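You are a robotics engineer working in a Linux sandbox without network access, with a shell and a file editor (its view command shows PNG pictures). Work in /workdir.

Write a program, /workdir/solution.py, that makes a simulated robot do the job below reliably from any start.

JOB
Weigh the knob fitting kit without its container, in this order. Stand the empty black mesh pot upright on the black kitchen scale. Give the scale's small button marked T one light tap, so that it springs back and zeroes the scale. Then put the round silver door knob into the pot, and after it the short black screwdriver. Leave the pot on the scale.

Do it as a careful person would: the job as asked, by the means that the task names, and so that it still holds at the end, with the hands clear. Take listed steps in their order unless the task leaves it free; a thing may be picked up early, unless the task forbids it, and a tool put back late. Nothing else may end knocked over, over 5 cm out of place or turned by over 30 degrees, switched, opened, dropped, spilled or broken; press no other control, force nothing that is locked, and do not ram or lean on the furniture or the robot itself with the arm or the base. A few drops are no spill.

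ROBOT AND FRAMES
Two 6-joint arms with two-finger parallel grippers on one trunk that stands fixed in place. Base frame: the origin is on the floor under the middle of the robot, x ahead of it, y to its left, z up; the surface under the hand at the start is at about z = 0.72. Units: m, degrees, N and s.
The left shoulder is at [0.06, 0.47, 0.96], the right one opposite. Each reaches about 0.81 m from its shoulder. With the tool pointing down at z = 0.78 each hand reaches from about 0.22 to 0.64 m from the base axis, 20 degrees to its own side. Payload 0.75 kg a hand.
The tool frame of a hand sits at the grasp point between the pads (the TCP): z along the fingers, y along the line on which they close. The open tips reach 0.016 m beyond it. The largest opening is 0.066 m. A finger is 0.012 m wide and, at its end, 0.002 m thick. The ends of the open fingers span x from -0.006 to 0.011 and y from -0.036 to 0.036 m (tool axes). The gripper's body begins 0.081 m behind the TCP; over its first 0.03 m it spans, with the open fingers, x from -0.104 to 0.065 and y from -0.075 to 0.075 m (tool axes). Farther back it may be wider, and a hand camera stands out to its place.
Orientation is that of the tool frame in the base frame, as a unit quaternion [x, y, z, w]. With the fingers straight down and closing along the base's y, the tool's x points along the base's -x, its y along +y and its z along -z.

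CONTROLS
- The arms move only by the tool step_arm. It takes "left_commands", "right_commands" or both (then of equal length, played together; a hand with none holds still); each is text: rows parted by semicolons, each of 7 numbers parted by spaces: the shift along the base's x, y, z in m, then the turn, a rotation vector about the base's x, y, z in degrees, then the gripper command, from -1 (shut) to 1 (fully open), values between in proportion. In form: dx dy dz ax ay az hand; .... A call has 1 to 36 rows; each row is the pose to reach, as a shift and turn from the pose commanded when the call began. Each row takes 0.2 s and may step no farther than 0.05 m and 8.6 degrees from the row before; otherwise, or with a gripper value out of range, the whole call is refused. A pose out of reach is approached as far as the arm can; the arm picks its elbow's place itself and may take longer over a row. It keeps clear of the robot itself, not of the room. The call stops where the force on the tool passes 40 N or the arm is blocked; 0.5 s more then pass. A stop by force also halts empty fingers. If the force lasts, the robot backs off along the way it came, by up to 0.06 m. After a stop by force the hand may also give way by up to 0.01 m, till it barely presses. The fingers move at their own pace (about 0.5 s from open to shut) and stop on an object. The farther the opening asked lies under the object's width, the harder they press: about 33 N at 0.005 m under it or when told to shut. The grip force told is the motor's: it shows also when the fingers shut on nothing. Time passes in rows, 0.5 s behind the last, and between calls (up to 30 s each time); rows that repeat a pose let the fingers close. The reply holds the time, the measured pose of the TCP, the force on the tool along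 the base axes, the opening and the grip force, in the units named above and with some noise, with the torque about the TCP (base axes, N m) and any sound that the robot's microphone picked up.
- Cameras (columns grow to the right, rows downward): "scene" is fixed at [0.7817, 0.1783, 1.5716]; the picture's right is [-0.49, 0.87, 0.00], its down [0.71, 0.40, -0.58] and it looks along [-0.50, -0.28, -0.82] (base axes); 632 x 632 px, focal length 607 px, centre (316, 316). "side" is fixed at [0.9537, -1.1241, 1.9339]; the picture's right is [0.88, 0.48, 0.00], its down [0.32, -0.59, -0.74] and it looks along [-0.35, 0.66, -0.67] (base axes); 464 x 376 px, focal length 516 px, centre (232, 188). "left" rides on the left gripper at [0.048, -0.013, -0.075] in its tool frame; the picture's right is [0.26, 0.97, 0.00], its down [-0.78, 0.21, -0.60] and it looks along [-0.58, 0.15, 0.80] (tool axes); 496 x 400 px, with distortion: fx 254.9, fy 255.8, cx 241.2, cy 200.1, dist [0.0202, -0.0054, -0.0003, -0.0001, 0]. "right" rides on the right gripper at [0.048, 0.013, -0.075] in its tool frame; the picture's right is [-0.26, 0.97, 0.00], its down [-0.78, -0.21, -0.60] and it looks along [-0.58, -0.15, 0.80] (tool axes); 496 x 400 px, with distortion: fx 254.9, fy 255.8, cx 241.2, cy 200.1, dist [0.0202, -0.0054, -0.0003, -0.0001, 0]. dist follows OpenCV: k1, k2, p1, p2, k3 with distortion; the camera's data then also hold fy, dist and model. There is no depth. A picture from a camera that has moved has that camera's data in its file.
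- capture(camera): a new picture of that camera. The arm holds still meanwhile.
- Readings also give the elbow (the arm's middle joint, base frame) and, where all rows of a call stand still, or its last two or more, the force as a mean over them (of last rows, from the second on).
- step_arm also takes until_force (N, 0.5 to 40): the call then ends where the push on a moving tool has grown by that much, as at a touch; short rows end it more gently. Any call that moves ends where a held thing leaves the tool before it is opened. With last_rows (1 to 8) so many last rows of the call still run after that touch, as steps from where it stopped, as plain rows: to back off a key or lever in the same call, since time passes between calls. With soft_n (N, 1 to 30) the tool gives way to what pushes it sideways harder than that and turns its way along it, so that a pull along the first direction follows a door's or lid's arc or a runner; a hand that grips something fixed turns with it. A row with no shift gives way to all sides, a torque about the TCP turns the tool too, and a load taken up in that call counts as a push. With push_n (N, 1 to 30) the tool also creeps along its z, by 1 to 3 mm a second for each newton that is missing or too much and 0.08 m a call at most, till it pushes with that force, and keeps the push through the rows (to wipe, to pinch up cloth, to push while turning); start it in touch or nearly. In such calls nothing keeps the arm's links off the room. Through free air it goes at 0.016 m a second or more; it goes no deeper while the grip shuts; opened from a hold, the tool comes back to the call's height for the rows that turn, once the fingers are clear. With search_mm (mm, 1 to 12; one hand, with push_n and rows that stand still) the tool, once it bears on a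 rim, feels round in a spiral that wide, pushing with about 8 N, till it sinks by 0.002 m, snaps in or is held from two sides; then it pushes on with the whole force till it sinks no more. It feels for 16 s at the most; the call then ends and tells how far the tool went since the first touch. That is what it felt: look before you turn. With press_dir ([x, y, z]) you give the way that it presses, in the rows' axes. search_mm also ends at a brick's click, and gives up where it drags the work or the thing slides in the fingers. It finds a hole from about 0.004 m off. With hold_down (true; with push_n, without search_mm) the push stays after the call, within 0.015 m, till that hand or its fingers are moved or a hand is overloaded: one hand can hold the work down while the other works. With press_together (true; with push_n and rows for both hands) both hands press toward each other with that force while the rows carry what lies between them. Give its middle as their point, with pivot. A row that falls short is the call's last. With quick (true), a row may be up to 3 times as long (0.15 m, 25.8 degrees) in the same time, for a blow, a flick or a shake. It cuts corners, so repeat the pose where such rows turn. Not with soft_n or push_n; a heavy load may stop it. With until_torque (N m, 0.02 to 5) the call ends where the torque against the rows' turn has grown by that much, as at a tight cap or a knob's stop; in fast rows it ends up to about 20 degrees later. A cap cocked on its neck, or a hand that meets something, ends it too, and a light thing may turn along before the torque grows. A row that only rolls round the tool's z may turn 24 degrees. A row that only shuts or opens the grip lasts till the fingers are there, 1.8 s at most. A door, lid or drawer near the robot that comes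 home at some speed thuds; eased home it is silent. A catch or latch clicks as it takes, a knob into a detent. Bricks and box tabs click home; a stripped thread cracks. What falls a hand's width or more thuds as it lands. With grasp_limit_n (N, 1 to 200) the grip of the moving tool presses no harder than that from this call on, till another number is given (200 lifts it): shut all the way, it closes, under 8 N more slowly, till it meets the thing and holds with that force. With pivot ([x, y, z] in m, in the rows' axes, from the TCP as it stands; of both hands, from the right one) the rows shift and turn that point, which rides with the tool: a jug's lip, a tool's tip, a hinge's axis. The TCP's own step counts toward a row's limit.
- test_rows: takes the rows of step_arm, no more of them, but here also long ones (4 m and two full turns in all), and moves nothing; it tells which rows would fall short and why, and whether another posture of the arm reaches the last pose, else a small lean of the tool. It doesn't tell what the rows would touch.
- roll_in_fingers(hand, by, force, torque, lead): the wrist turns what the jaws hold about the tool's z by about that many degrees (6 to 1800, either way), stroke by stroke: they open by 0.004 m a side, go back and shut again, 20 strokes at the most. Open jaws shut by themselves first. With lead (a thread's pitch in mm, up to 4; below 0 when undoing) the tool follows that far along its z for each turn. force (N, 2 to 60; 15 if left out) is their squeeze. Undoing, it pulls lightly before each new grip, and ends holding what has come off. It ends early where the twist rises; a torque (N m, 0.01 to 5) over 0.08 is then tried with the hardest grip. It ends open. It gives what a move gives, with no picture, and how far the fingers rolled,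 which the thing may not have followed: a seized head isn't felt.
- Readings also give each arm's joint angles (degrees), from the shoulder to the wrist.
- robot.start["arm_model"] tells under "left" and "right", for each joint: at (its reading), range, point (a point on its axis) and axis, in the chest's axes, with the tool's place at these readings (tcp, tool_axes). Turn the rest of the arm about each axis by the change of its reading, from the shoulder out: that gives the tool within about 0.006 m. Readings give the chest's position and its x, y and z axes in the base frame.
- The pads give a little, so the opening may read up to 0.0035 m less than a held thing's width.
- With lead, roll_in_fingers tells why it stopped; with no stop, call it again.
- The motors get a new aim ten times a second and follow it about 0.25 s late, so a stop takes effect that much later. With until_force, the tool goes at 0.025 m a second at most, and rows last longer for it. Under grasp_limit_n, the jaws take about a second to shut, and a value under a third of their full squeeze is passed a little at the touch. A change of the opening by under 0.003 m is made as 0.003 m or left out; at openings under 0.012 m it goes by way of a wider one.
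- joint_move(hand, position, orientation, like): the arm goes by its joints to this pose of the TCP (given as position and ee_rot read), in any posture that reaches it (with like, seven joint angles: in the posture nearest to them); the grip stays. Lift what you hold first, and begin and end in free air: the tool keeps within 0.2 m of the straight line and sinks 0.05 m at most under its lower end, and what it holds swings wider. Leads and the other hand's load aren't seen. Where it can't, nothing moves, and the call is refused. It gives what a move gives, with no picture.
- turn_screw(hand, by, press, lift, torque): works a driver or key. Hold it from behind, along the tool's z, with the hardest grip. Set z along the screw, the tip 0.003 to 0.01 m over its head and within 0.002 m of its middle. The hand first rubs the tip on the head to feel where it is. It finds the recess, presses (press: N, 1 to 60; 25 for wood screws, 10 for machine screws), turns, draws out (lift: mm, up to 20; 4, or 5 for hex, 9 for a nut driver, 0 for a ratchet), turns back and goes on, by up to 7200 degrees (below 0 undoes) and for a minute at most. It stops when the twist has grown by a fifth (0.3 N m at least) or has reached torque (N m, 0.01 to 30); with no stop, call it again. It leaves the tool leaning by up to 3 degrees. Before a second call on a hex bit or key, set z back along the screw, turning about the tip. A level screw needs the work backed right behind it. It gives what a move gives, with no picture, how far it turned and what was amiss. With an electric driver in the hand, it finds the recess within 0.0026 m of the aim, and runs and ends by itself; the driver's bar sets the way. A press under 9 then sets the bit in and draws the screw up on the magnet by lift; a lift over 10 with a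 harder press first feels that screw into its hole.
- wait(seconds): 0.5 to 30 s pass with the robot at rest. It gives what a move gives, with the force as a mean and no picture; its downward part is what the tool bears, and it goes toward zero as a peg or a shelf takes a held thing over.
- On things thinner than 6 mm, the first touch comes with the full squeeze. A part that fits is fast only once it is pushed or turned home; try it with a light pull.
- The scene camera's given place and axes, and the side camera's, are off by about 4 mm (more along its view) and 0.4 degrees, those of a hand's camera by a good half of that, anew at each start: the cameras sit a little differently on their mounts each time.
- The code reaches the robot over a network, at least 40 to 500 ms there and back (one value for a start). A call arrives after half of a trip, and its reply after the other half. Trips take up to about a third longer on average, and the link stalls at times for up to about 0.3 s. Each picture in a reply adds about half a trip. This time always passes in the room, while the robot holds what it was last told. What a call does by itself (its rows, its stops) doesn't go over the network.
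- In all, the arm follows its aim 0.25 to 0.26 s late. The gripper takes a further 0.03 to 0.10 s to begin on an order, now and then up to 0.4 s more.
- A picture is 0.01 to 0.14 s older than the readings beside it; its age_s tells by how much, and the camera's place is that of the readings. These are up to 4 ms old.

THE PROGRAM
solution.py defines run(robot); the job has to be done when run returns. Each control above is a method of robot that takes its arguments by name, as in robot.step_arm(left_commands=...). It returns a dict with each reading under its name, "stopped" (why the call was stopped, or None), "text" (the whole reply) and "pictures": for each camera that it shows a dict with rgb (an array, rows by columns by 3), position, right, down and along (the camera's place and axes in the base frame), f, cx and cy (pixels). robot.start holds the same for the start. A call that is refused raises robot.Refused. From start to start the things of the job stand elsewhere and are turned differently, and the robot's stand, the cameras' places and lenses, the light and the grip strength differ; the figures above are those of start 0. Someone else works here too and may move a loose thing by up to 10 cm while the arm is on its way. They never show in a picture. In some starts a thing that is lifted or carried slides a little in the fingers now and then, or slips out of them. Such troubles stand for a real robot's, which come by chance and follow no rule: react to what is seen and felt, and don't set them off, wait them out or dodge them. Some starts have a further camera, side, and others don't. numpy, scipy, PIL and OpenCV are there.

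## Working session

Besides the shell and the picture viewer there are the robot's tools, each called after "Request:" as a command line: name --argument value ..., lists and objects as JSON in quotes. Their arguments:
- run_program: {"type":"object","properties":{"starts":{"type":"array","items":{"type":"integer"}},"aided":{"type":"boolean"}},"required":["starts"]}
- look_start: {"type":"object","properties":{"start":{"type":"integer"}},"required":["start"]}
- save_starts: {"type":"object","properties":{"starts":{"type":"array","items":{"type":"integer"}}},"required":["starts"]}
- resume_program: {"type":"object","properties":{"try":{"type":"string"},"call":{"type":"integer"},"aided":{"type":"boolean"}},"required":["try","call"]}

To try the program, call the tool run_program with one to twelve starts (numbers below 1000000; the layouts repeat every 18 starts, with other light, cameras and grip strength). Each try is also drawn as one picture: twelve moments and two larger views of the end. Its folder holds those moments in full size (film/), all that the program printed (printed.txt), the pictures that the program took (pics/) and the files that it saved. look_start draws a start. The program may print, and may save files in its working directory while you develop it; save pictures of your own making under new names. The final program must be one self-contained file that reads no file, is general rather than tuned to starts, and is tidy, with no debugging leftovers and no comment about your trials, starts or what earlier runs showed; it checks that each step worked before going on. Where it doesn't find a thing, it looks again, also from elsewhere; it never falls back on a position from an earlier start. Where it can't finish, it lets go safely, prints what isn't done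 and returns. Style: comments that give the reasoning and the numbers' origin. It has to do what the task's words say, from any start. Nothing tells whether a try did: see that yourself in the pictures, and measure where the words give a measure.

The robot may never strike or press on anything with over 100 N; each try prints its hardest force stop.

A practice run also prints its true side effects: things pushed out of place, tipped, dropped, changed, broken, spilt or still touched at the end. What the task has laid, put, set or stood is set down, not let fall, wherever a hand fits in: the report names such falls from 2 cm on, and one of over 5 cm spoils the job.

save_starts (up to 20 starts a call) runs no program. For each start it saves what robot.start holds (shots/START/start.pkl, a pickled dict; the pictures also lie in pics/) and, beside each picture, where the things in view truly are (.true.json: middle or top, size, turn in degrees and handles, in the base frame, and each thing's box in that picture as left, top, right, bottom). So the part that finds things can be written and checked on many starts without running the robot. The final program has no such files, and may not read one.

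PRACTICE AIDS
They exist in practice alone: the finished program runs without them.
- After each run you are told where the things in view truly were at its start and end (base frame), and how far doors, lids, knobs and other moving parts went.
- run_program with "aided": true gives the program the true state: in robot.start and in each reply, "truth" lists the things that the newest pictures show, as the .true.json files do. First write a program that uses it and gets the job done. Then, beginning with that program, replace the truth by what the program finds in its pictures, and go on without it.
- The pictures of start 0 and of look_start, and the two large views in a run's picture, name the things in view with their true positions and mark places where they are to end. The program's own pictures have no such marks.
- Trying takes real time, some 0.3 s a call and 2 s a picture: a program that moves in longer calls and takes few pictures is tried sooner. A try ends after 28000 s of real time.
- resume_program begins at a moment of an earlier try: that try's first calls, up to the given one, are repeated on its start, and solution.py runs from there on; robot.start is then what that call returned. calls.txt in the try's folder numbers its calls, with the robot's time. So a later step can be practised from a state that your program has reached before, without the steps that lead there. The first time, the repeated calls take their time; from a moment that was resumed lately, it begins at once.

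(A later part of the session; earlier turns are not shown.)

```bash
cd /workdir && cat src/d_find.py src/e_arm.py src/f_calib.py
```

```text
# ---------------------------------------------------------------- finding things

# A thing's place, how well its outline lies on edges there (0 to 1), and the share of it in view.
Sighting = namedtuple("Sighting", "place score in_view")


def blobs(view, thing, low, high, count):
    """The points of the bench between two corners where a blob of the thing's size stands out."""
    cell = thing.blob[0] / 6
    x, y = np.meshgrid(*(np.arange(a - 12 * cell, b + 12 * cell, cell) for a, b in zip(low, high)), indexing="ij")
    points = np.dstack([x, y, np.full(x.shape, BENCH + thing.blob[1])])
    seen = view.sees(points).astype(np.float32)
    flat = sample(view.images[thing.channel], view.project(points)) * seen

    def mean(cells):
        return cv2.GaussianBlur(flat, (0, 0), cells) / (cv2.GaussianBlur(seen, (0, 0), cells) + 1e-6)

    # Broad edges and corners stand out less than a blob that differs from all its sides.
    middle, around = mean(3), mean(2)
    sides = [np.roll(np.where(seen > 0, around, np.nan), (round(12 * way[0]), round(12 * way[1])), (0, 1))
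             for way in map(level, np.arange(8) * np.pi / 4)]
    contrast = np.nan_to_num(np.sort(sides, axis=0)[2] - middle) * seen
    contrast[:12], contrast[-12:], contrast[:, :12], contrast[:, -12:] = 0, 0, 0, 0
    peaks = (contrast == maximum_filter(contrast, 9)) & (contrast > LEAST_EDGE)
    return points[peaks][np.argsort(-contrast[peaks])[:count]]


def best_shift(view, thing, place, reach, step):
    """The score and place where the outline lies best on edges, shifted sideways within the reach."""
    span = np.arange(-reach, reach + step / 2, step)
    shifts = np.stack(np.meshgrid(span, span, [0.0]), axis=-1).reshape(-1, 3)
    outline = outline_in(view, thing, place, rough=True)
    pixels = view.project(outline.points[outline.shown] + shifts[:, None])
    scores = edge_scores(view, thing.channel, pixels, view.trace(outline)[1][outline.shown],
                         max(1.0, 0.6 * step * view.pixels_per_metre(place[:3])))
    return scores.max(), place + [*shifts[scores.argmax()], 0, 0, 0]


def on_wood(view, thing, place):
    """The share of wood in a band 4 to 9 mm outside a thing's silhouette, the scale apart.

    This tells a loose thing from a like-shaped part of a larger one. Wood is from 1.5 to 7.5
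    warmer than a black or silver thing.
    """
    def outside(points):
        hull = cv2.convexHull(np.clip(view.project(points), -4000, 4000).astype(np.int32))
        mask = cv2.fillConvexPoly(np.ones(view.hidden.shape, np.uint8), hull, 0)
        return cv2.distanceTransform(mask, cv2.DIST_L2, 3) / view.pixels_per_metre(place[:3])

    away, warmth = outside(solid_points(thing, place)), view.images["warmth"]
    band = (away > 0.004) & (away < 0.009) & (view.hidden == 0) & (outside(scale_corners(view.scale)) > 0.008)
    inside = (away == 0) & (view.hidden == 0)
    if not band.any() or not inside.any():
        return 0.0
    step = warmth[band] - np.percentile(warmth[inside], 20)
    return ((step > 1.5) & (step < 7.5)).mean()


def refine(view, thing, place, reach, height=0.0005, tilt=0.002):
    """Fit a thing that is known to within the reach; its height and tilt may give as told."""
    turn = max(tilt, 0.2) if lies(place) else tilt
    spread = np.array([0.02, 0.02, height, turn, turn, tilt])
    pixels = max(reach * view.pixels_per_metre(place[:3]), 3)
    values, _, in_view = fit_edges(lambda trial: [(view, outline_in(view, thing, trial))],
                                   thing.channel, place, place, spread, np.geomspace(pixels, 2.5, 4))
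    place = np.concatenate([values[:3], unit(values[3:])])
    outline = outline_in(view, thing, place)
    pixels, normals = view.trace(outline)
    # The shapes are known to about half a millimetre.
    blur = max(1.0, 0.0006 * view.pixels_per_metre(place[:3]))
    score = edge_scores(view, thing.channel, pixels[outline.shown], normals[outline.shown], blur)
    return Sighting(place, score if thing in (SCALE, POT) else score * on_wood(view, thing, place), in_view)


def shade(view, thing, place):
    """The brightness of a thing's blob over that of the wood around it."""
    middle = np.array([*place[:2], BENCH + thing.blob[1]])
    ring = thing.blob[0] * spokes(UP, 24)
    inside, outside = (sample(view.images["light"], view.project(points[view.sees(points)]))
                       for points in (middle + 0.55 * ring, middle + 1.8 * ring))
    return np.median(inside) / np.percentile(outside, 70) if len(inside) and len(outside) else np.nan


def search(view, thing, low, high):
    """Sightings of a thing on the bench between two corners, the best first."""
    axes = [thing.axis(heading) for heading in np.radians(np.arange(0, 360, 10))] if thing.pitch < 90 else [UP]
    if thing is SCALE:
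        # A lamp's glare can whiten half of its top, so it is tried everywhere, not just at dark blobs.
        step = 0.011
        seeds = np.mgrid[low[0] + 7 * step:high[0]:14 * step, low[1] + 7 * step:high[1]:14 * step].reshape(2, -1).T
    else:
        step = thing.blob[0] / 6
        seeds = blobs(view, thing, low, high, 8 if len(axes) > 1 else 30)
    guesses = [best_shift(view, thing, np.array([*seed[:2], BENCH + thing.height, *axis]), 7 * step, step)
               for axis in axes for seed in seeds]
    tried, sightings = [], []
    for score, place in sorted(guesses, key=lambda guess: -guess[0]):
        if len(tried) == 5 or score < 0.15:
            break
        if (all(np.linalg.norm(place[:3] - other[:3]) > 4 * step or place[3:] @ other[3:] < 0.9 for other in tried)
                and (thing is SCALE or thing.shade[0] < shade(view, thing, place) < thing.shade[1])):
            tried.append(place)
            sightings.append(refine(view, thing, place, 1.5 * step))
    return sorted(sightings, key=lambda sighting: -sighting.score)


def sight(view, thing, place, reach, height=0.0005, share=0.35):
    """The thing's place if it shows within the reach and the height of where it is expected, else None.

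    At least that share of it must be in view.
    """
    step = 3 / view.pixels_per_metre(place[:3])
    # From one turn to the next, a lying thing's far end moves by about a step.
    turns = np.arange(-0.25, 0.25, step / 0.05) if lies(place) else [0.0]
    guesses = [best_shift(view, thing, np.concatenate([place[:3] + rise * UP, turn_z(turn) @ place[3:]]), reach, step)
               for turn in turns for rise in (-height, 0.0, height)]
    guesses.sort(key=lambda guess: -guess[0])
    best = max((refine(view, thing, guess, 1.5 * step, height) for _, guess in guesses[:2]),
               key=lambda sighting: sighting.score)
    return best.place if best.score > thing.proof and best.in_view > share else None


def door_in(view):
    """The lowest and the highest corner of what a view shows of the door, or None.

    It is told from the wood by being at least as light, and less warm.
    """
    x, y = np.mgrid[view.scale[0] - 0.1:view.scale[0] + 0.3:0.003, -0.6:0.6:0.003]
    pale = x > view.scale[0] + SCALE_HALF[0]
    bench = np.dstack([x, y, np.full(x.shape, BENCH)])
    wood = view.project(bench[~pale & view.sees(bench) & ~over_scale(view.scale, bench)])
    if not len(wood):
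        return None
    light, warmth = view.images["light"], view.images["warmth"]
    white = (light > 0.85 * np.median(sample(light, wood))) & (warmth < np.median(sample(warmth, wood)) - 2.5)
    for height in (DOOR_UNDERSIDE, DOOR_TOP):
        pale &= sample(white * (1 - view.hidden), view.project(np.dstack([x, y, np.full(x.shape, height)]))) > 0.5
    # Other pale things, such as the knob, are under 3 cm across.
    points = bench[cv2.morphologyEx(pale.astype(np.uint8), cv2.MORPH_OPEN, np.ones((11, 11))) > 0]
    return (points.min(axis=0), points.max(axis=0)) if len(points) else None


def read_display(view, scale):
    """The display seen square on, at 0.5 mm a pixel, from 0 (blank) to 1 (ink); None if it is hidden."""
    down, right = np.mgrid[-0.0105:0.0106:0.0005, -0.028:0.0281:0.0005]
    points = on_scale(scale, DISPLAY - np.dstack([down, right, 0 * down]))
    light = sample(view.images["light"], view.project(points))
    blank, ink = np.percentile(light, [75, 2])
    if not view.sees(points).all() or blank - ink < FULL_EDGE:
        return None
    return np.clip((blank - light) / (blank - ink), 0, 1).astype(np.float32)


def shows_zero(display):
    """Whether the text is as short as "0 g", which is 26 mm wide; each further digit adds 11 mm."""
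    return np.ptp(np.flatnonzero(display.max(axis=0) > 0.5)) * 0.0005 < 0.0315


def same_reading(first, second):
    """Whether two views of the display agree in every stroke, once lined up."""
    first, second = (cv2.GaussianBlur(display, (0, 0), 1.5) for display in (first, second))
    return min(np.abs(np.roll(first, (down, right), (0, 1)) - second).max()
               for down in range(-3, 4) for right in range(-3, 4)) < 0.4


def knob_in_pot(view, pot):
    """Where the knob stands from the pot's foot, or None. It shows through the mesh, pale on the black floor."""
    span = np.arange(-0.021, 0.0211, 0.002)
    shifts = np.stack(np.meshgrid(span, span, [POT_FLOOR]), axis=-1).reshape(-1, 3)
    shifts = shifts[np.linalg.norm(shifts[:, :2], axis=1) < POT_RADIUS - KNOB_RADIUS]

    def disc(radius, height):
        return pot[:3] + height * UP + np.concatenate([part * radius * spokes(UP, 12) for part in (0.4, 0.6, 0.8)])

    knob = np.concatenate([disc(KNOB_RADIUS, KNOB_BRIM), disc(STEM_RADIUS, KNOB_HEIGHT)[::3]])
    light = sample(view.images["light"], view.project(knob + shifts[:, None])).mean(axis=1)
    floor = np.median(sample(view.images["light"], view.project(disc(POT_RADIUS, POT_FLOOR))))
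    # The knob stands out by 1.3 or more, the sheen of the bare floor by up to 0.6.
    return shifts[light.argmax()] if light.max() - floor > 0.9 else None


# ---------------------------------------------------------------- arms

MAX_OPENING = 0.066
# Joint errors under this are left alone: the motors wobble by about as much.
JOINT_SLACK = np.radians([0.05, 0.15, 0.15, 0.2, 0.15, 0.3])

# What a hand holds: its place in the tool's axes from the fingertips, and the grasp that took it.
Load = namedtuple("Load", "thing held grasp")


class Setback(Exception):
    """A step went wrong in a way that another try may mend."""


def friction_lag(joints):
    """What the joints rest short of their aim after moving the negative (first row) and the positive way.

    Measured as reading less command, in degrees. The shoulder's friction grows with what it lifts.
    """
    elbow = UPPER_ARM * np.sin(joints[1] + CRANK)
    wrist = elbow + FOREARM * np.sin(joints[1] + joints[2])
    return np.radians([[0.17, 1.0 + 4.0 * elbow + 1.6 * wrist, 0.85, 0.1, 0.25, 0.15],
                       [-0.17, 0.19, 0.0, -0.1, -0.25, -0.1]])


class Arm:
    """One arm, steered by its fingertips' true place, with its joints' friction fed forward."""

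    def __init__(self, robot, side):
        self.robot, self.side = robot, side
        self.offsets = np.zeros(6)   # true joint angles less their readings
        self.mount = np.zeros(3)     # true camera place less the given one, in tool axes
        self.sag = np.zeros(6)       # what the joints have lately lagged beyond their friction
        self.opening = MAX_OPENING
        self.load = None
        self.note(robot.start)
        # Rows count from the pose last commanded, which no reply tells: None while it isn't known.
        self.command = None
        self.goal = self.pose()

    def note(self, reply):
        axes = Rotation.from_quat(reply[self.side + "_ee_rot"]).as_matrix()
        self.joints = inverse(self.side, np.array(reply[self.side + "_position"]), axes)
        self.width = reply[self.side + "_grip_width"]

    def pose(self):
        """Where the fingertips and the tool's axes truly are."""
        tcp, axes = forward(self.side, self.joints + self.offsets)
        return tcp + axes @ FINGERTIPS, axes

    def miss(self):
        """Where the fingertips are from where they were sent."""
        return self.pose()[0] - self.goal[0]

    def joints_for(self, tips, axes):
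        return inverse(self.side, tcp_for(tips, axes), axes)

    def route(self, start, end):
        """Poses along a straight line between two, a row apart, starting and ending gently.

        The hand turns as it would if the joints went evenly: so the wrist never straightens
        on the way, and its last joint keeps off its stops. Rows of more than 24 mm or 5 degrees
        on average would put so much torque on the motors that it counts as a collision.
        """
        first, last = self.joints_for(*start), self.joints_for(*end)
        count = int(max(np.linalg.norm(end[0] - start[0]) / 0.024, np.abs(last - first).max() / np.radians(5))) + 2
        parts = (1 - np.cos(np.pi * np.arange(1, count) / count)) / 2
        return [(start[0] + part * (end[0] - start[0]), forward(self.side, first + part * (last - first))[1])
                for part in parts] + [end]

    def commands_for(self, poses):
        """The commands that bring the fingertips to these poses, and the joints' readings then."""
        wanted = self.joints.copy()
        lag = self.joints - inverse(self.side, *self.command)
        commands = []
        for pose in poses:
            change = self.joints_for(*pose) - self.offsets - wanted
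            moves = np.abs(change) > JOINT_SLACK
            wanted[moves] += change[moves]
            lag = np.where(moves, np.where(change < 0, *friction_lag(wanted)) + self.sag, lag)
            joints = wanted - lag
            joints[2] = max(joints[2], CRANK + np.radians(12))   # never quite stretched
            commands.append(forward(self.side, joints))
        return commands, wanted

    def play(self, rows):
        """Send rows of shifts and turns; tells why the call ended early, or None."""
        grip = 2 * self.opening / MAX_OPENING - 1
        text = ";".join(" ".join(f"{value:.5f}" for value in (*row, grip)) for row in rows)
        reply = self.robot.step_arm(**{self.side + "_commands": text})
        self.note(reply)
        return reply["stopped"] or ("a pose was out of reach" if "out of reach" in reply["text"] else None)

    def send(self, commands):
        """Play the commands, in as many rows and calls as they need."""
        path, last = [], self.command
        for tcp, axes in commands:
            # A row may step 0.05 m and 8.6 degrees, so longer steps are split.
            turn = turn_between(last[1], axes)
            count = int(max(np.linalg.norm(tcp - last[0]) / 0.049, np.linalg.norm(turn) / 0.148)) + 1
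            path += [(last[0] + part * (tcp - last[0]), Rotation.from_rotvec(part * turn).as_matrix() @ last[1])
                     for part in np.arange(1, count + 1) / count]
            last = (tcp, axes)
        for first in range(0, len(path), 36):
            batch, start, self.command = path[first:first + 36], self.command, None
            stopped = self.play([[*(tcp - start[0]), *np.degrees(turn_between(start[1], axes))] for tcp, axes in batch])
            if stopped:
                raise Setback(f"the {self.side} arm {stopped}")
            self.command = batch[-1]

    def follow(self, poses):
        """Go through these poses in one sweep."""
        commands, wanted = self.commands_for(poses)
        self.send(commands)
        self.goal = poses[-1]
        # Only a little of each error is taken up, since most of it is wobble.
        self.sag += 0.15 * np.clip(self.joints - wanted, -0.01, 0.01)

    def settle(self, within):
        """In free air: correct until the fingertips are within this distance of their goal."""
        for _ in range(4):
            if np.linalg.norm(self.miss()) < within:
                break
            self.follow([self.goal])

    def lift(self, height):
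        tips, axes = self.goal
        self.follow(self.route(self.goal, (pulled_in(self.side, tips + height * UP, axes), axes)))

    def lower(self, tips):
        """Go down in a line, in ever shorter steps; False if something bore the hand or its load first.

        The force readings are mostly friction, so a touch is told by the hand's lagging.
        In free air it ends within 4 mm of its goal; 6 mm are a push of about 12 N.
        """
        (start, axes), drop = self.goal, self.goal[0][2] - tips[2]
        for height in (0.085, 0.068, 0.052, 0.037, 0.025, 0.016, 0.009, 0.004, 0.0):
            if height < drop - 0.004:
                self.follow([(tips + height / drop * (start - tips), axes)])
                if self.miss()[2] > 0.006:
                    self.follow([(self.pose()[0], axes)])
                    return False
        return True

    def transfer(self, tips, axes):
        """Swing through free air by the joints; after that the command is known exactly."""
        joints = self.joints_for(tips, axes) - self.offsets
        command = forward(self.side, joints - friction_lag(joints).mean(axis=0))
        # The left arm's joints count mirrored, and the readings hold a third joint that is fixed.
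        mirror = [-1, 1, 1, -1, 1, -1] if self.side == "left" else 1
        self.command = None
        self.note(self.robot.joint_move(
            hand=self.side, position=command[0].tolist(),
            orientation=Rotation.from_matrix(command[1]).as_quat().tolist(),
            like=np.insert(np.degrees(joints * mirror), 2, 0.0).tolist()))
        self.command, self.goal = command, (tips, axes)

    def regain(self, height):
        """After a stop: go straight up into free air by plain shifts, and take a known command."""
        tips, axes = self.pose()
        target = pulled_in(self.side, np.array([*tips[:2], max(height, tips[2])]), axes)
        count = int(np.linalg.norm(target - tips) / 0.015) + 1
        self.play([[*(part * (target - tips)), 0, 0, 0] for part in np.arange(1, count + 1) / count])
        self.transfer(target, axes)

    def grip(self, opening):
        """Set the jaws and wait for them; a row that only moves them lasts till they are there."""
        self.opening = opening
        self.send([self.command] * 2)

    def let_go(self, opening):
        self.load = None
        self.grip(opening)

    def check_load(self):
        """The thinnest thing, the pot's mesh, holds the jaws 2 mm apart."""
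        if self.load and self.width < 0.001:
            name, self.load = self.load.thing.name, None
            raise Setback(f"the {name} slipped out of the hand")


# ---------------------------------------------------------------- calibration

def finger_outline(shift):
    """The open fingers' edges that stand against the background, in the tool frame."""
    points, tangents, rising = [], [], []
    for side in (-1, 1):
        low = FINGERTIPS + [-0.0049, side * MAX_OPENING / 2, 0]
        high = FINGERTIPS + [0.0049, side * MAX_OPENING / 2, 0]
        # Where each edge starts, how it runs and which side of it is open: fitted to pictures.
        for start, run, open_side in (
                (low, 0.04 * np.array([-0.37, 0.11 * side, -1]), [-1, -side, 0]),
                (high + [0, 0.002 * side, 0], 0.03 * np.array([0.19, 0.49 * side, -1]), [1, 0.2 * side, 0.5]),
                (low, high - low, [0, -side, 0])):
            for part in np.linspace(0.1, 0.9, 12):
                points.append(start + part * run)
                tangents.append(unit(run))
                rising.append(open_side)
    return Outline(np.array(points) + shift, np.array(tangents), np.array(rising, float), np.ones(len(points), bool))


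def fit_mount(views):
    """The camera's shift on its mount, from where the open fingers show, and the fit's support."""
    bare = [copy.copy(view) for view in views]
    for view in bare:
        view.hidden, view.eye, view.axes = view.border, view.nominal, view.turn
    return fit_edges(lambda shift: [(view, finger_outline(-shift)) for view in bare], "light",
                     np.zeros(3), np.zeros(3), np.full(3, 0.002), (14, 8, 4, 3))[:2]


def match_scale(view, scale):
    """Points of the scale with their pixels and normals, found with the camera left free.

    None if the scale doesn't show well enough.
    """
    free = copy.copy(view)

    def model(values):
        free.axes = view.axes @ Rotation.from_rotvec(values[:3]).as_matrix()
        free.eye = view.eye + values[3:]
        return [(free, outline)]

    # The hand's angle errs by up to 6 degrees, and its place by as much as 4 more would make.
    outline = scale_outline(scale, view.eye, rough=True)
    steps = np.radians(np.arange(-10.5, 11, 1.5))
    turns = np.array([[a, b, c] for a in steps for b in steps for c in steps[2:-2]])
    rays = np.einsum("nj,tkj->tnk", (outline.points - view.eye) @ view.axes,
                     view.axes @ Rotation.from_rotvec(-turns).as_matrix())
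    scores = edge_scores(view, "light", view.project(view.eye + rays), view.trace(outline)[1], 5.0)
    spread = np.array([0.06, 0.06, 0.06, 0.012, 0.012, 0.012])
    values = fit_edges(model, "light", [*turns[scores.argmax()], 0, 0, 0], np.zeros(6), spread, (16, 10))[0]
    outline = scale_outline(scale, view.eye)
    values, support, in_view = fit_edges(model, "light", values, np.zeros(6), spread, (8, 5, 3))
    if support < 0.7 or in_view < 0.5:
        return None
    pixels, normals = model(values)[0][0].trace(outline)
    shifts, found = edge_shifts(free, "light", pixels, normals, 2.5)
    found &= outline.shown
    return view, ((outline.points - scale[:3]) @ scale_frame(scale))[found], (pixels + shifts[:, None] * normals)[found], normals[found]


def fit_offsets(matches, scale, mounts):
    """Both arms' joint offsets and the scale's place that explain all matches, and the misfit.

    The scale's place came from another camera, so it may give by that camera's error.
    """
    def unpack(values):
        return (dict(zip(SHOULDER, values[:12].reshape(2, 6))),
                np.concatenate([scale[:3] + [*values[12:14], 0], turn_z(values[14]) @ scale[3:]]))

    def errors(values):
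        offsets, place = unpack(values)
        return np.concatenate([
            dot(view.place(offsets[view.side], mounts[view.side]).project(on_scale(place, points)) - pixels, normals)
            for view, points, pixels, normals in matches])

    # The wrist's joints make most of the hand's error in angle.
    spread = np.array([*np.radians([1.2, 0.6, 0.6, 2.5, 2.5, 2.5] * 2), 0.01, 0.01, np.radians(1.5)])
    values = np.zeros(15)
    for tolerance in (20.0, 1.0):
        values = least_squares(lambda trial: np.concatenate([robust(errors(trial), tolerance) / 1.5, trial / spread]),
                               values, x_scale=spread).x
    return *unpack(values), np.percentile(np.abs(errors(values)), 80)
```

```bash
cd /workdir && cat src/g_plan.py
```

```text
# ---------------------------------------------------------------- planning

# A way to take a thing: the fingertips' pose, the width it has there, and the opening to come with.
Grasp = namedtuple("Grasp", "tips axes width opening")
# A block with rounded corners that stands on the bench: the place of its top's middle,
# its half sizes, the corners' radius, and the gap to it that is ample.
Obstacle = namedtuple("Obstacle", "place half corner ample")
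HEADINGS = np.radians(np.arange(-165, 166, 15))
# The gap kept to the pot's wall inside it: 1.5 mm for the cameras and as much for the wobble.
POT_GAP = 0.003
# By how much the jaws open beyond a thing's width to let go of it in the pot.
RELEASE = 0.005
# The last look at a thing is from this far over the grasp, where the fingers still clear its top.
HOVER = 0.035
# The gripper's underside, from the fingertips; its extent is given with the robot.
BODY = np.array([[x, y, -0.081] for x in np.linspace(-0.104, 0.065, 12)
                 for y in np.linspace(-0.075, 0.075, 11)]) - FINGERTIPS


def hand_points(opening):
    """Points along the fingers' edges and over the gripper's underside, from the fingertips."""
    parts = np.linspace(0, 1, 16)[:, None, None, None, None]
    corners = np.array([finger_corners(opening, side) for side in (-1, 1)])
    edges = corners[:, :-1] + parts * np.diff(corners, axis=1)
    return np.concatenate([edges.reshape(-1, 3) - FINGERTIPS, BODY])


def pot_obstacle(pot):
    return Obstacle(upright(pot[:3] + POT_HEIGHT * UP), (POT_RADIUS, POT_RADIUS), POT_RADIUS, 0.03)


def surroundings(view, pot):
    """The obstacles round a thing that is to be taken. The door's battens stand 1 cm out from under it."""
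    obstacles, door = [pot_obstacle(pot), Obstacle(view.scale, SCALE_HALF, SCALE_CORNER, 0.003)], door_in(view)
    if door is not None:
        low, high = door
        obstacles.append(Obstacle(upright([*(low + high)[:2] / 2, DOOR_TOP]), (high - low)[:2] / 2, 0.0, 0.03))
    return obstacles


def gap(points, obstacle):
    """The least distance from the points to an obstacle."""
    local = (points - obstacle.place[:3]) @ scale_frame(obstacle.place)
    beside = np.linalg.norm(np.maximum(np.abs(local[:, :2]) - obstacle.half + obstacle.corner, 0), axis=1)
    return np.hypot(np.maximum(beside - obstacle.corner, 0), np.maximum(local[:, 2], 0)).min()


def camera_pose(side, point, axes, distance):
    """The fingertips' place at which the point shows just above them, that far from the camera."""
    ahead = np.array(MOUNTS[side][0]) + distance * np.array([-np.sin(0.33), 0.0, np.cos(0.33)])
    return pulled_in(side, point - axes @ (ahead - FINGERTIPS), axes, SPARE)


def best_heading(side, point, frame, tips_for, worth=lambda tips, axes: 1.0):
    """The easiest pose near a point that turns the frame about the vertical, as (ease, tips, axes).

    tips_for(axes) places the fingertips; they must also reach the hover over that. worth(tips, axes)
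    caps the ease, for what else matters.
    """
    options = []
    for heading in bearing(side, point) + HEADINGS:
        axes = turn_z(heading) @ frame
        tips = tips_for(axes)
        value = min(ease(side, tips, axes), ease(side, tips + HOVER * UP, axes))
        if value > 0:
            value = min(value, worth(tips, axes))
        # Other things being equal, the hand faces away from the shoulder.
        options.append((value + 0.05 * np.cos(heading - bearing(side, point)) - 0.05, tips, axes))
    return max(options, key=lambda option: option[0])


def plan_stand(side, held, spot):
    """The easiest pose in which the held pot stands upright at the spot, as (ease, tips, axes)."""
    frame = Rotation.align_vectors([UP, [0, 1, 0]], [held[3:], [0, 1, 0]], [1e6, 1])[0].as_matrix()
    return best_heading(side, spot, frame, lambda axes: spot - axes @ held[:3])


def plan_pinch(side, pot, spot):
    """A pinch on the pot's wall from which it can be stood at the spot, with the least lean that does."""
    options = []
    for lean in np.radians(np.arange(0, 31, 5)):
        for wall in (-1, 1):
            # 22 mm down, the tips bear on the mesh and the pads on the rim, so that the pot can't tip.
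            value, tips, axes = best_heading(
                side, pot[:3], hand_axes(0.0, lean), lambda axes: pot[:3] + wall * POT_RADIUS * axes[:, 1]
                + (POT_HEIGHT - 0.022) * UP + 0.011 * axes[:, 2] * [1, 1, 0])
            value = min(value, plan_stand(side, in_hand(pot, tips, axes), spot)[0], 0.7)
            if value > 0:
                options.append((value - 0.5 * lean, Grasp(tips, axes, POT_WALL, 0.032)))
    if not options:
        raise Setback("the pot or the scale is out of reach")
    return max(options, key=lambda option: option[0])[1]


def headroom(tips, axes):
    """How well the gripper's wide body keeps over the other things on the bench; under 0 is too low.

    The things to be weighed are up to 35 mm high. Behind them lies a door on battens, 64 mm high.
    """
    body = tips + BODY @ axes.T
    return (body[:, 2] - BENCH - np.where(body[:, 0] > tips[0], 0.07, 0.045)).min() / 0.005


def room(opening, obstacles):
    """A worth for best_heading: the room that the hand has, from 0 at a gap of 2 mm to 1 at an ample one."""
    points = hand_points(opening)

    def worth(tips, axes):
        return min(headroom(tips, axes), *((gap(tips + points @ axes.T, obstacle) - 0.002) / (obstacle.ample - 0.002)
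                                           for obstacle in obstacles))
    return worth


def plan_tap(side, button, pot):
    """The pose at which the shut fingers' lowest edge touches the button's middle."""
    def tips_for(axes):
        corners = (finger_corners(0.0, 1)[0, :2] - FINGERTIPS) @ axes.T
        return button - corners[corners[:, 2].argmin()]

    options = [(*best_heading(side, button, hand_axes(0.0, lean), tips_for, room(0.0, [pot_obstacle(pot)])), lean)
               for lean in np.radians([10, 15, 20, 25, 30])]
    value, tips, axes, _ = max(options, key=lambda option: option[0] - 0.5 * option[3] + (option[0] > 0))
    if value < 0:
        raise Setback("the button is out of reach")
    return tips, axes


def deepest(load, hand, floor):
    """The fingertips' place from the pot's foot at which load and fingers reach deepest into it.

    Both are points from the fingertips. The load stays above the floor given; None if it doesn't fit.
    """
    # What is this far from the fingertips stays outside the pot.
    hand = hand[np.linalg.norm(hand[:, :2], axis=1) < 3 * POT_RADIUS]

    def fit(height):
        below = hand[hand[:, 2] + height < POT_HEIGHT + POT_GAP]
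        return cv2.minEnclosingCircle(np.concatenate([load, below])[:, :2].astype(np.float32) * 1000)

    limit = 1000 * (POT_RADIUS - POT_WALL / 2 - POT_GAP)
    low, high = floor - load[:, 2].min(), 2 * POT_HEIGHT
    if fit(high)[1] > limit:
        return None
    while high - low > 0.0005:
        low, high = (low, (low + high) / 2) if fit((low + high) / 2)[1] <= limit else ((low + high) / 2, high)
    return np.array([*(-np.array(fit(high)[0]) / 1000), high])


def plan_drop(side, thing, held, width, pot, knob=None):
    """The pose in the pot at which to let go of a thing, as (cost, tips, axes), or None.

    held is the thing's place in the tool's axes, from the fingertips, and knob is where that stands
    from the pot's foot. The cost is the thing's fall, with a little added for a slant and a hard pose.
    """
    load, hand = solid_points(thing, held), hand_points(width + RELEASE)
    # The screwdriver stays above the knob, wherever that is.
    floor = POT_FLOOR + (KNOB_HEIGHT if thing is DRIVER else 0.002)
    options = []
    for lean in np.radians(np.arange(-60, 61, 3)):
        frame = hand_axes(0.0, lean)
        offset = deepest(load @ frame.T, hand @ frame.T, floor)
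        if offset is not None:
            fall = offset[2] + (load @ frame[2]).min() - POT_FLOOR
            options.append((fall + 0.01 * np.arccos(abs(held[3:] @ frame[2])), lean, frame.T @ offset))
    best = None
    for cost, lean, offset in sorted(options):
        if best is not None and cost > best[0]:
            break
        value, tips, axes = best_heading(side, pot[:3], hand_axes(0.0, lean),
                                         lambda axes: pot[:3] + axes @ offset, headroom)
        cost += 0.003 * (1 - value)
        if knob is not None:
            # A tip that lands on the knob's stem may stay there, so it keeps 9 mm off its edge.
            points = tips + load @ axes.T - pot[:3]
            cost += 2 * max(STEM_RADIUS + 0.009 - np.linalg.norm((points[points[:, 2].argmin()] - knob)[:2]), 0)
        if value > 0 and (best is None or cost < best[0]):
            best = (cost, tips, axes)
    return best


def in_hand(place, tips, axes):
    return np.concatenate([(place[:3] - tips) @ axes, place[3:] @ axes])


def from_hand(held, tips, axes):
    return np.concatenate([tips + axes @ held[:3], axes @ held[3:]])


def knob_grasps(side, knob, obstacles):
    """Grasps by the stem's end, so that the knob hangs as far below the fingertips as it can."""
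    for lean in np.radians(np.arange(0, 37, 6)):
        value, tips, axes = best_heading(
            side, knob[:3], hand_axes(0.0, lean), lambda axes: knob[:3] + (KNOB_HEIGHT - 0.003) * UP + 0.008 * axes[:, 2],
            room(0.034, obstacles))
        yield value, Grasp(tips, axes, 2 * STEM_RADIUS, 0.034)


def cross_grasps(side, thing, place, scale, obstacles, station, toward):
    """Grasps across a lying thing at this distance along its axis.

    The fingers slant toward the end that is to go into the pot first (1 or -1 along the axis),
    which then points down more steeply there. The hand rolls round the axis as reach and room need.
    """
    middle = place[:3] + station * place[3:]
    width = 2 * np.interp(station, *thing.profile.T)
    opening = width + 0.016
    worth = room(opening, obstacles)
    ends = np.concatenate([finger_corners(opening, finger)[0] for finger in (-1, 1)]) - FINGERTIPS
    for turn in (0.0, np.pi):
        for lean in np.radians(np.arange(-32, 33, 8)) * toward * np.cos(turn):
            options = []
            for roll in np.radians(np.arange(-36, 37, 6)):
                axes = (Rotation.from_rotvec(roll * place[3:]).as_matrix()
                        @ hand_axes(np.arctan2(place[4], place[3]) + turn, lean))
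                # The fingertips pass the axis by 10 mm if they can while they stay 3 mm over the ground.
                corners = middle + ends @ axes.T
                depth = min(0.010, ((corners[:, 2] - ground(scale, corners)).min() - 0.003) / -axes[2, 2])
                tips = middle + depth * axes[:, 2]
                value = min(ease(side, tips, axes), ease(side, tips + HOVER * UP, axes), worth(tips, axes),
                            (depth - 0.003) / 0.007)
                options.append((value * (1 - abs(roll)), Grasp(tips, axes, width, opening)))
            yield max(options, key=lambda option: option[0])


def plan_grasp(side, thing, place, scale, pot, obstacles):
    """The grasp from which the thing gets into the pot best."""
    if thing is DRIVER:
        # It sits firmest by its handle's thickest part; failing that, it is taken by the shaft.
        holds = [cross_grasps(side, thing, place, scale, obstacles, *hold) for hold in ((-0.010, 1), (0.037, -1))]
    elif lies(place):
        # Its head overhangs the stem, so it is taken across the head.
        holds = [cross_grasps(side, thing, place, scale, obstacles, 0.0035, 1)]
    else:
        holds = [knob_grasps(side, place, obstacles)]
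    for grasps in holds:
        options = []
        for value, grasp in grasps:
            drop = value > 0 and plan_drop(side, thing, in_hand(place, grasp.tips, grasp.axes), grasp.width, pot)
            if drop:
                options.append((drop[0] + 0.015 * (1 - value), grasp))
        if options:
            return min(options, key=lambda option: option[0])[1]
    raise Setback(f"the {thing.name} lies out of reach")
```

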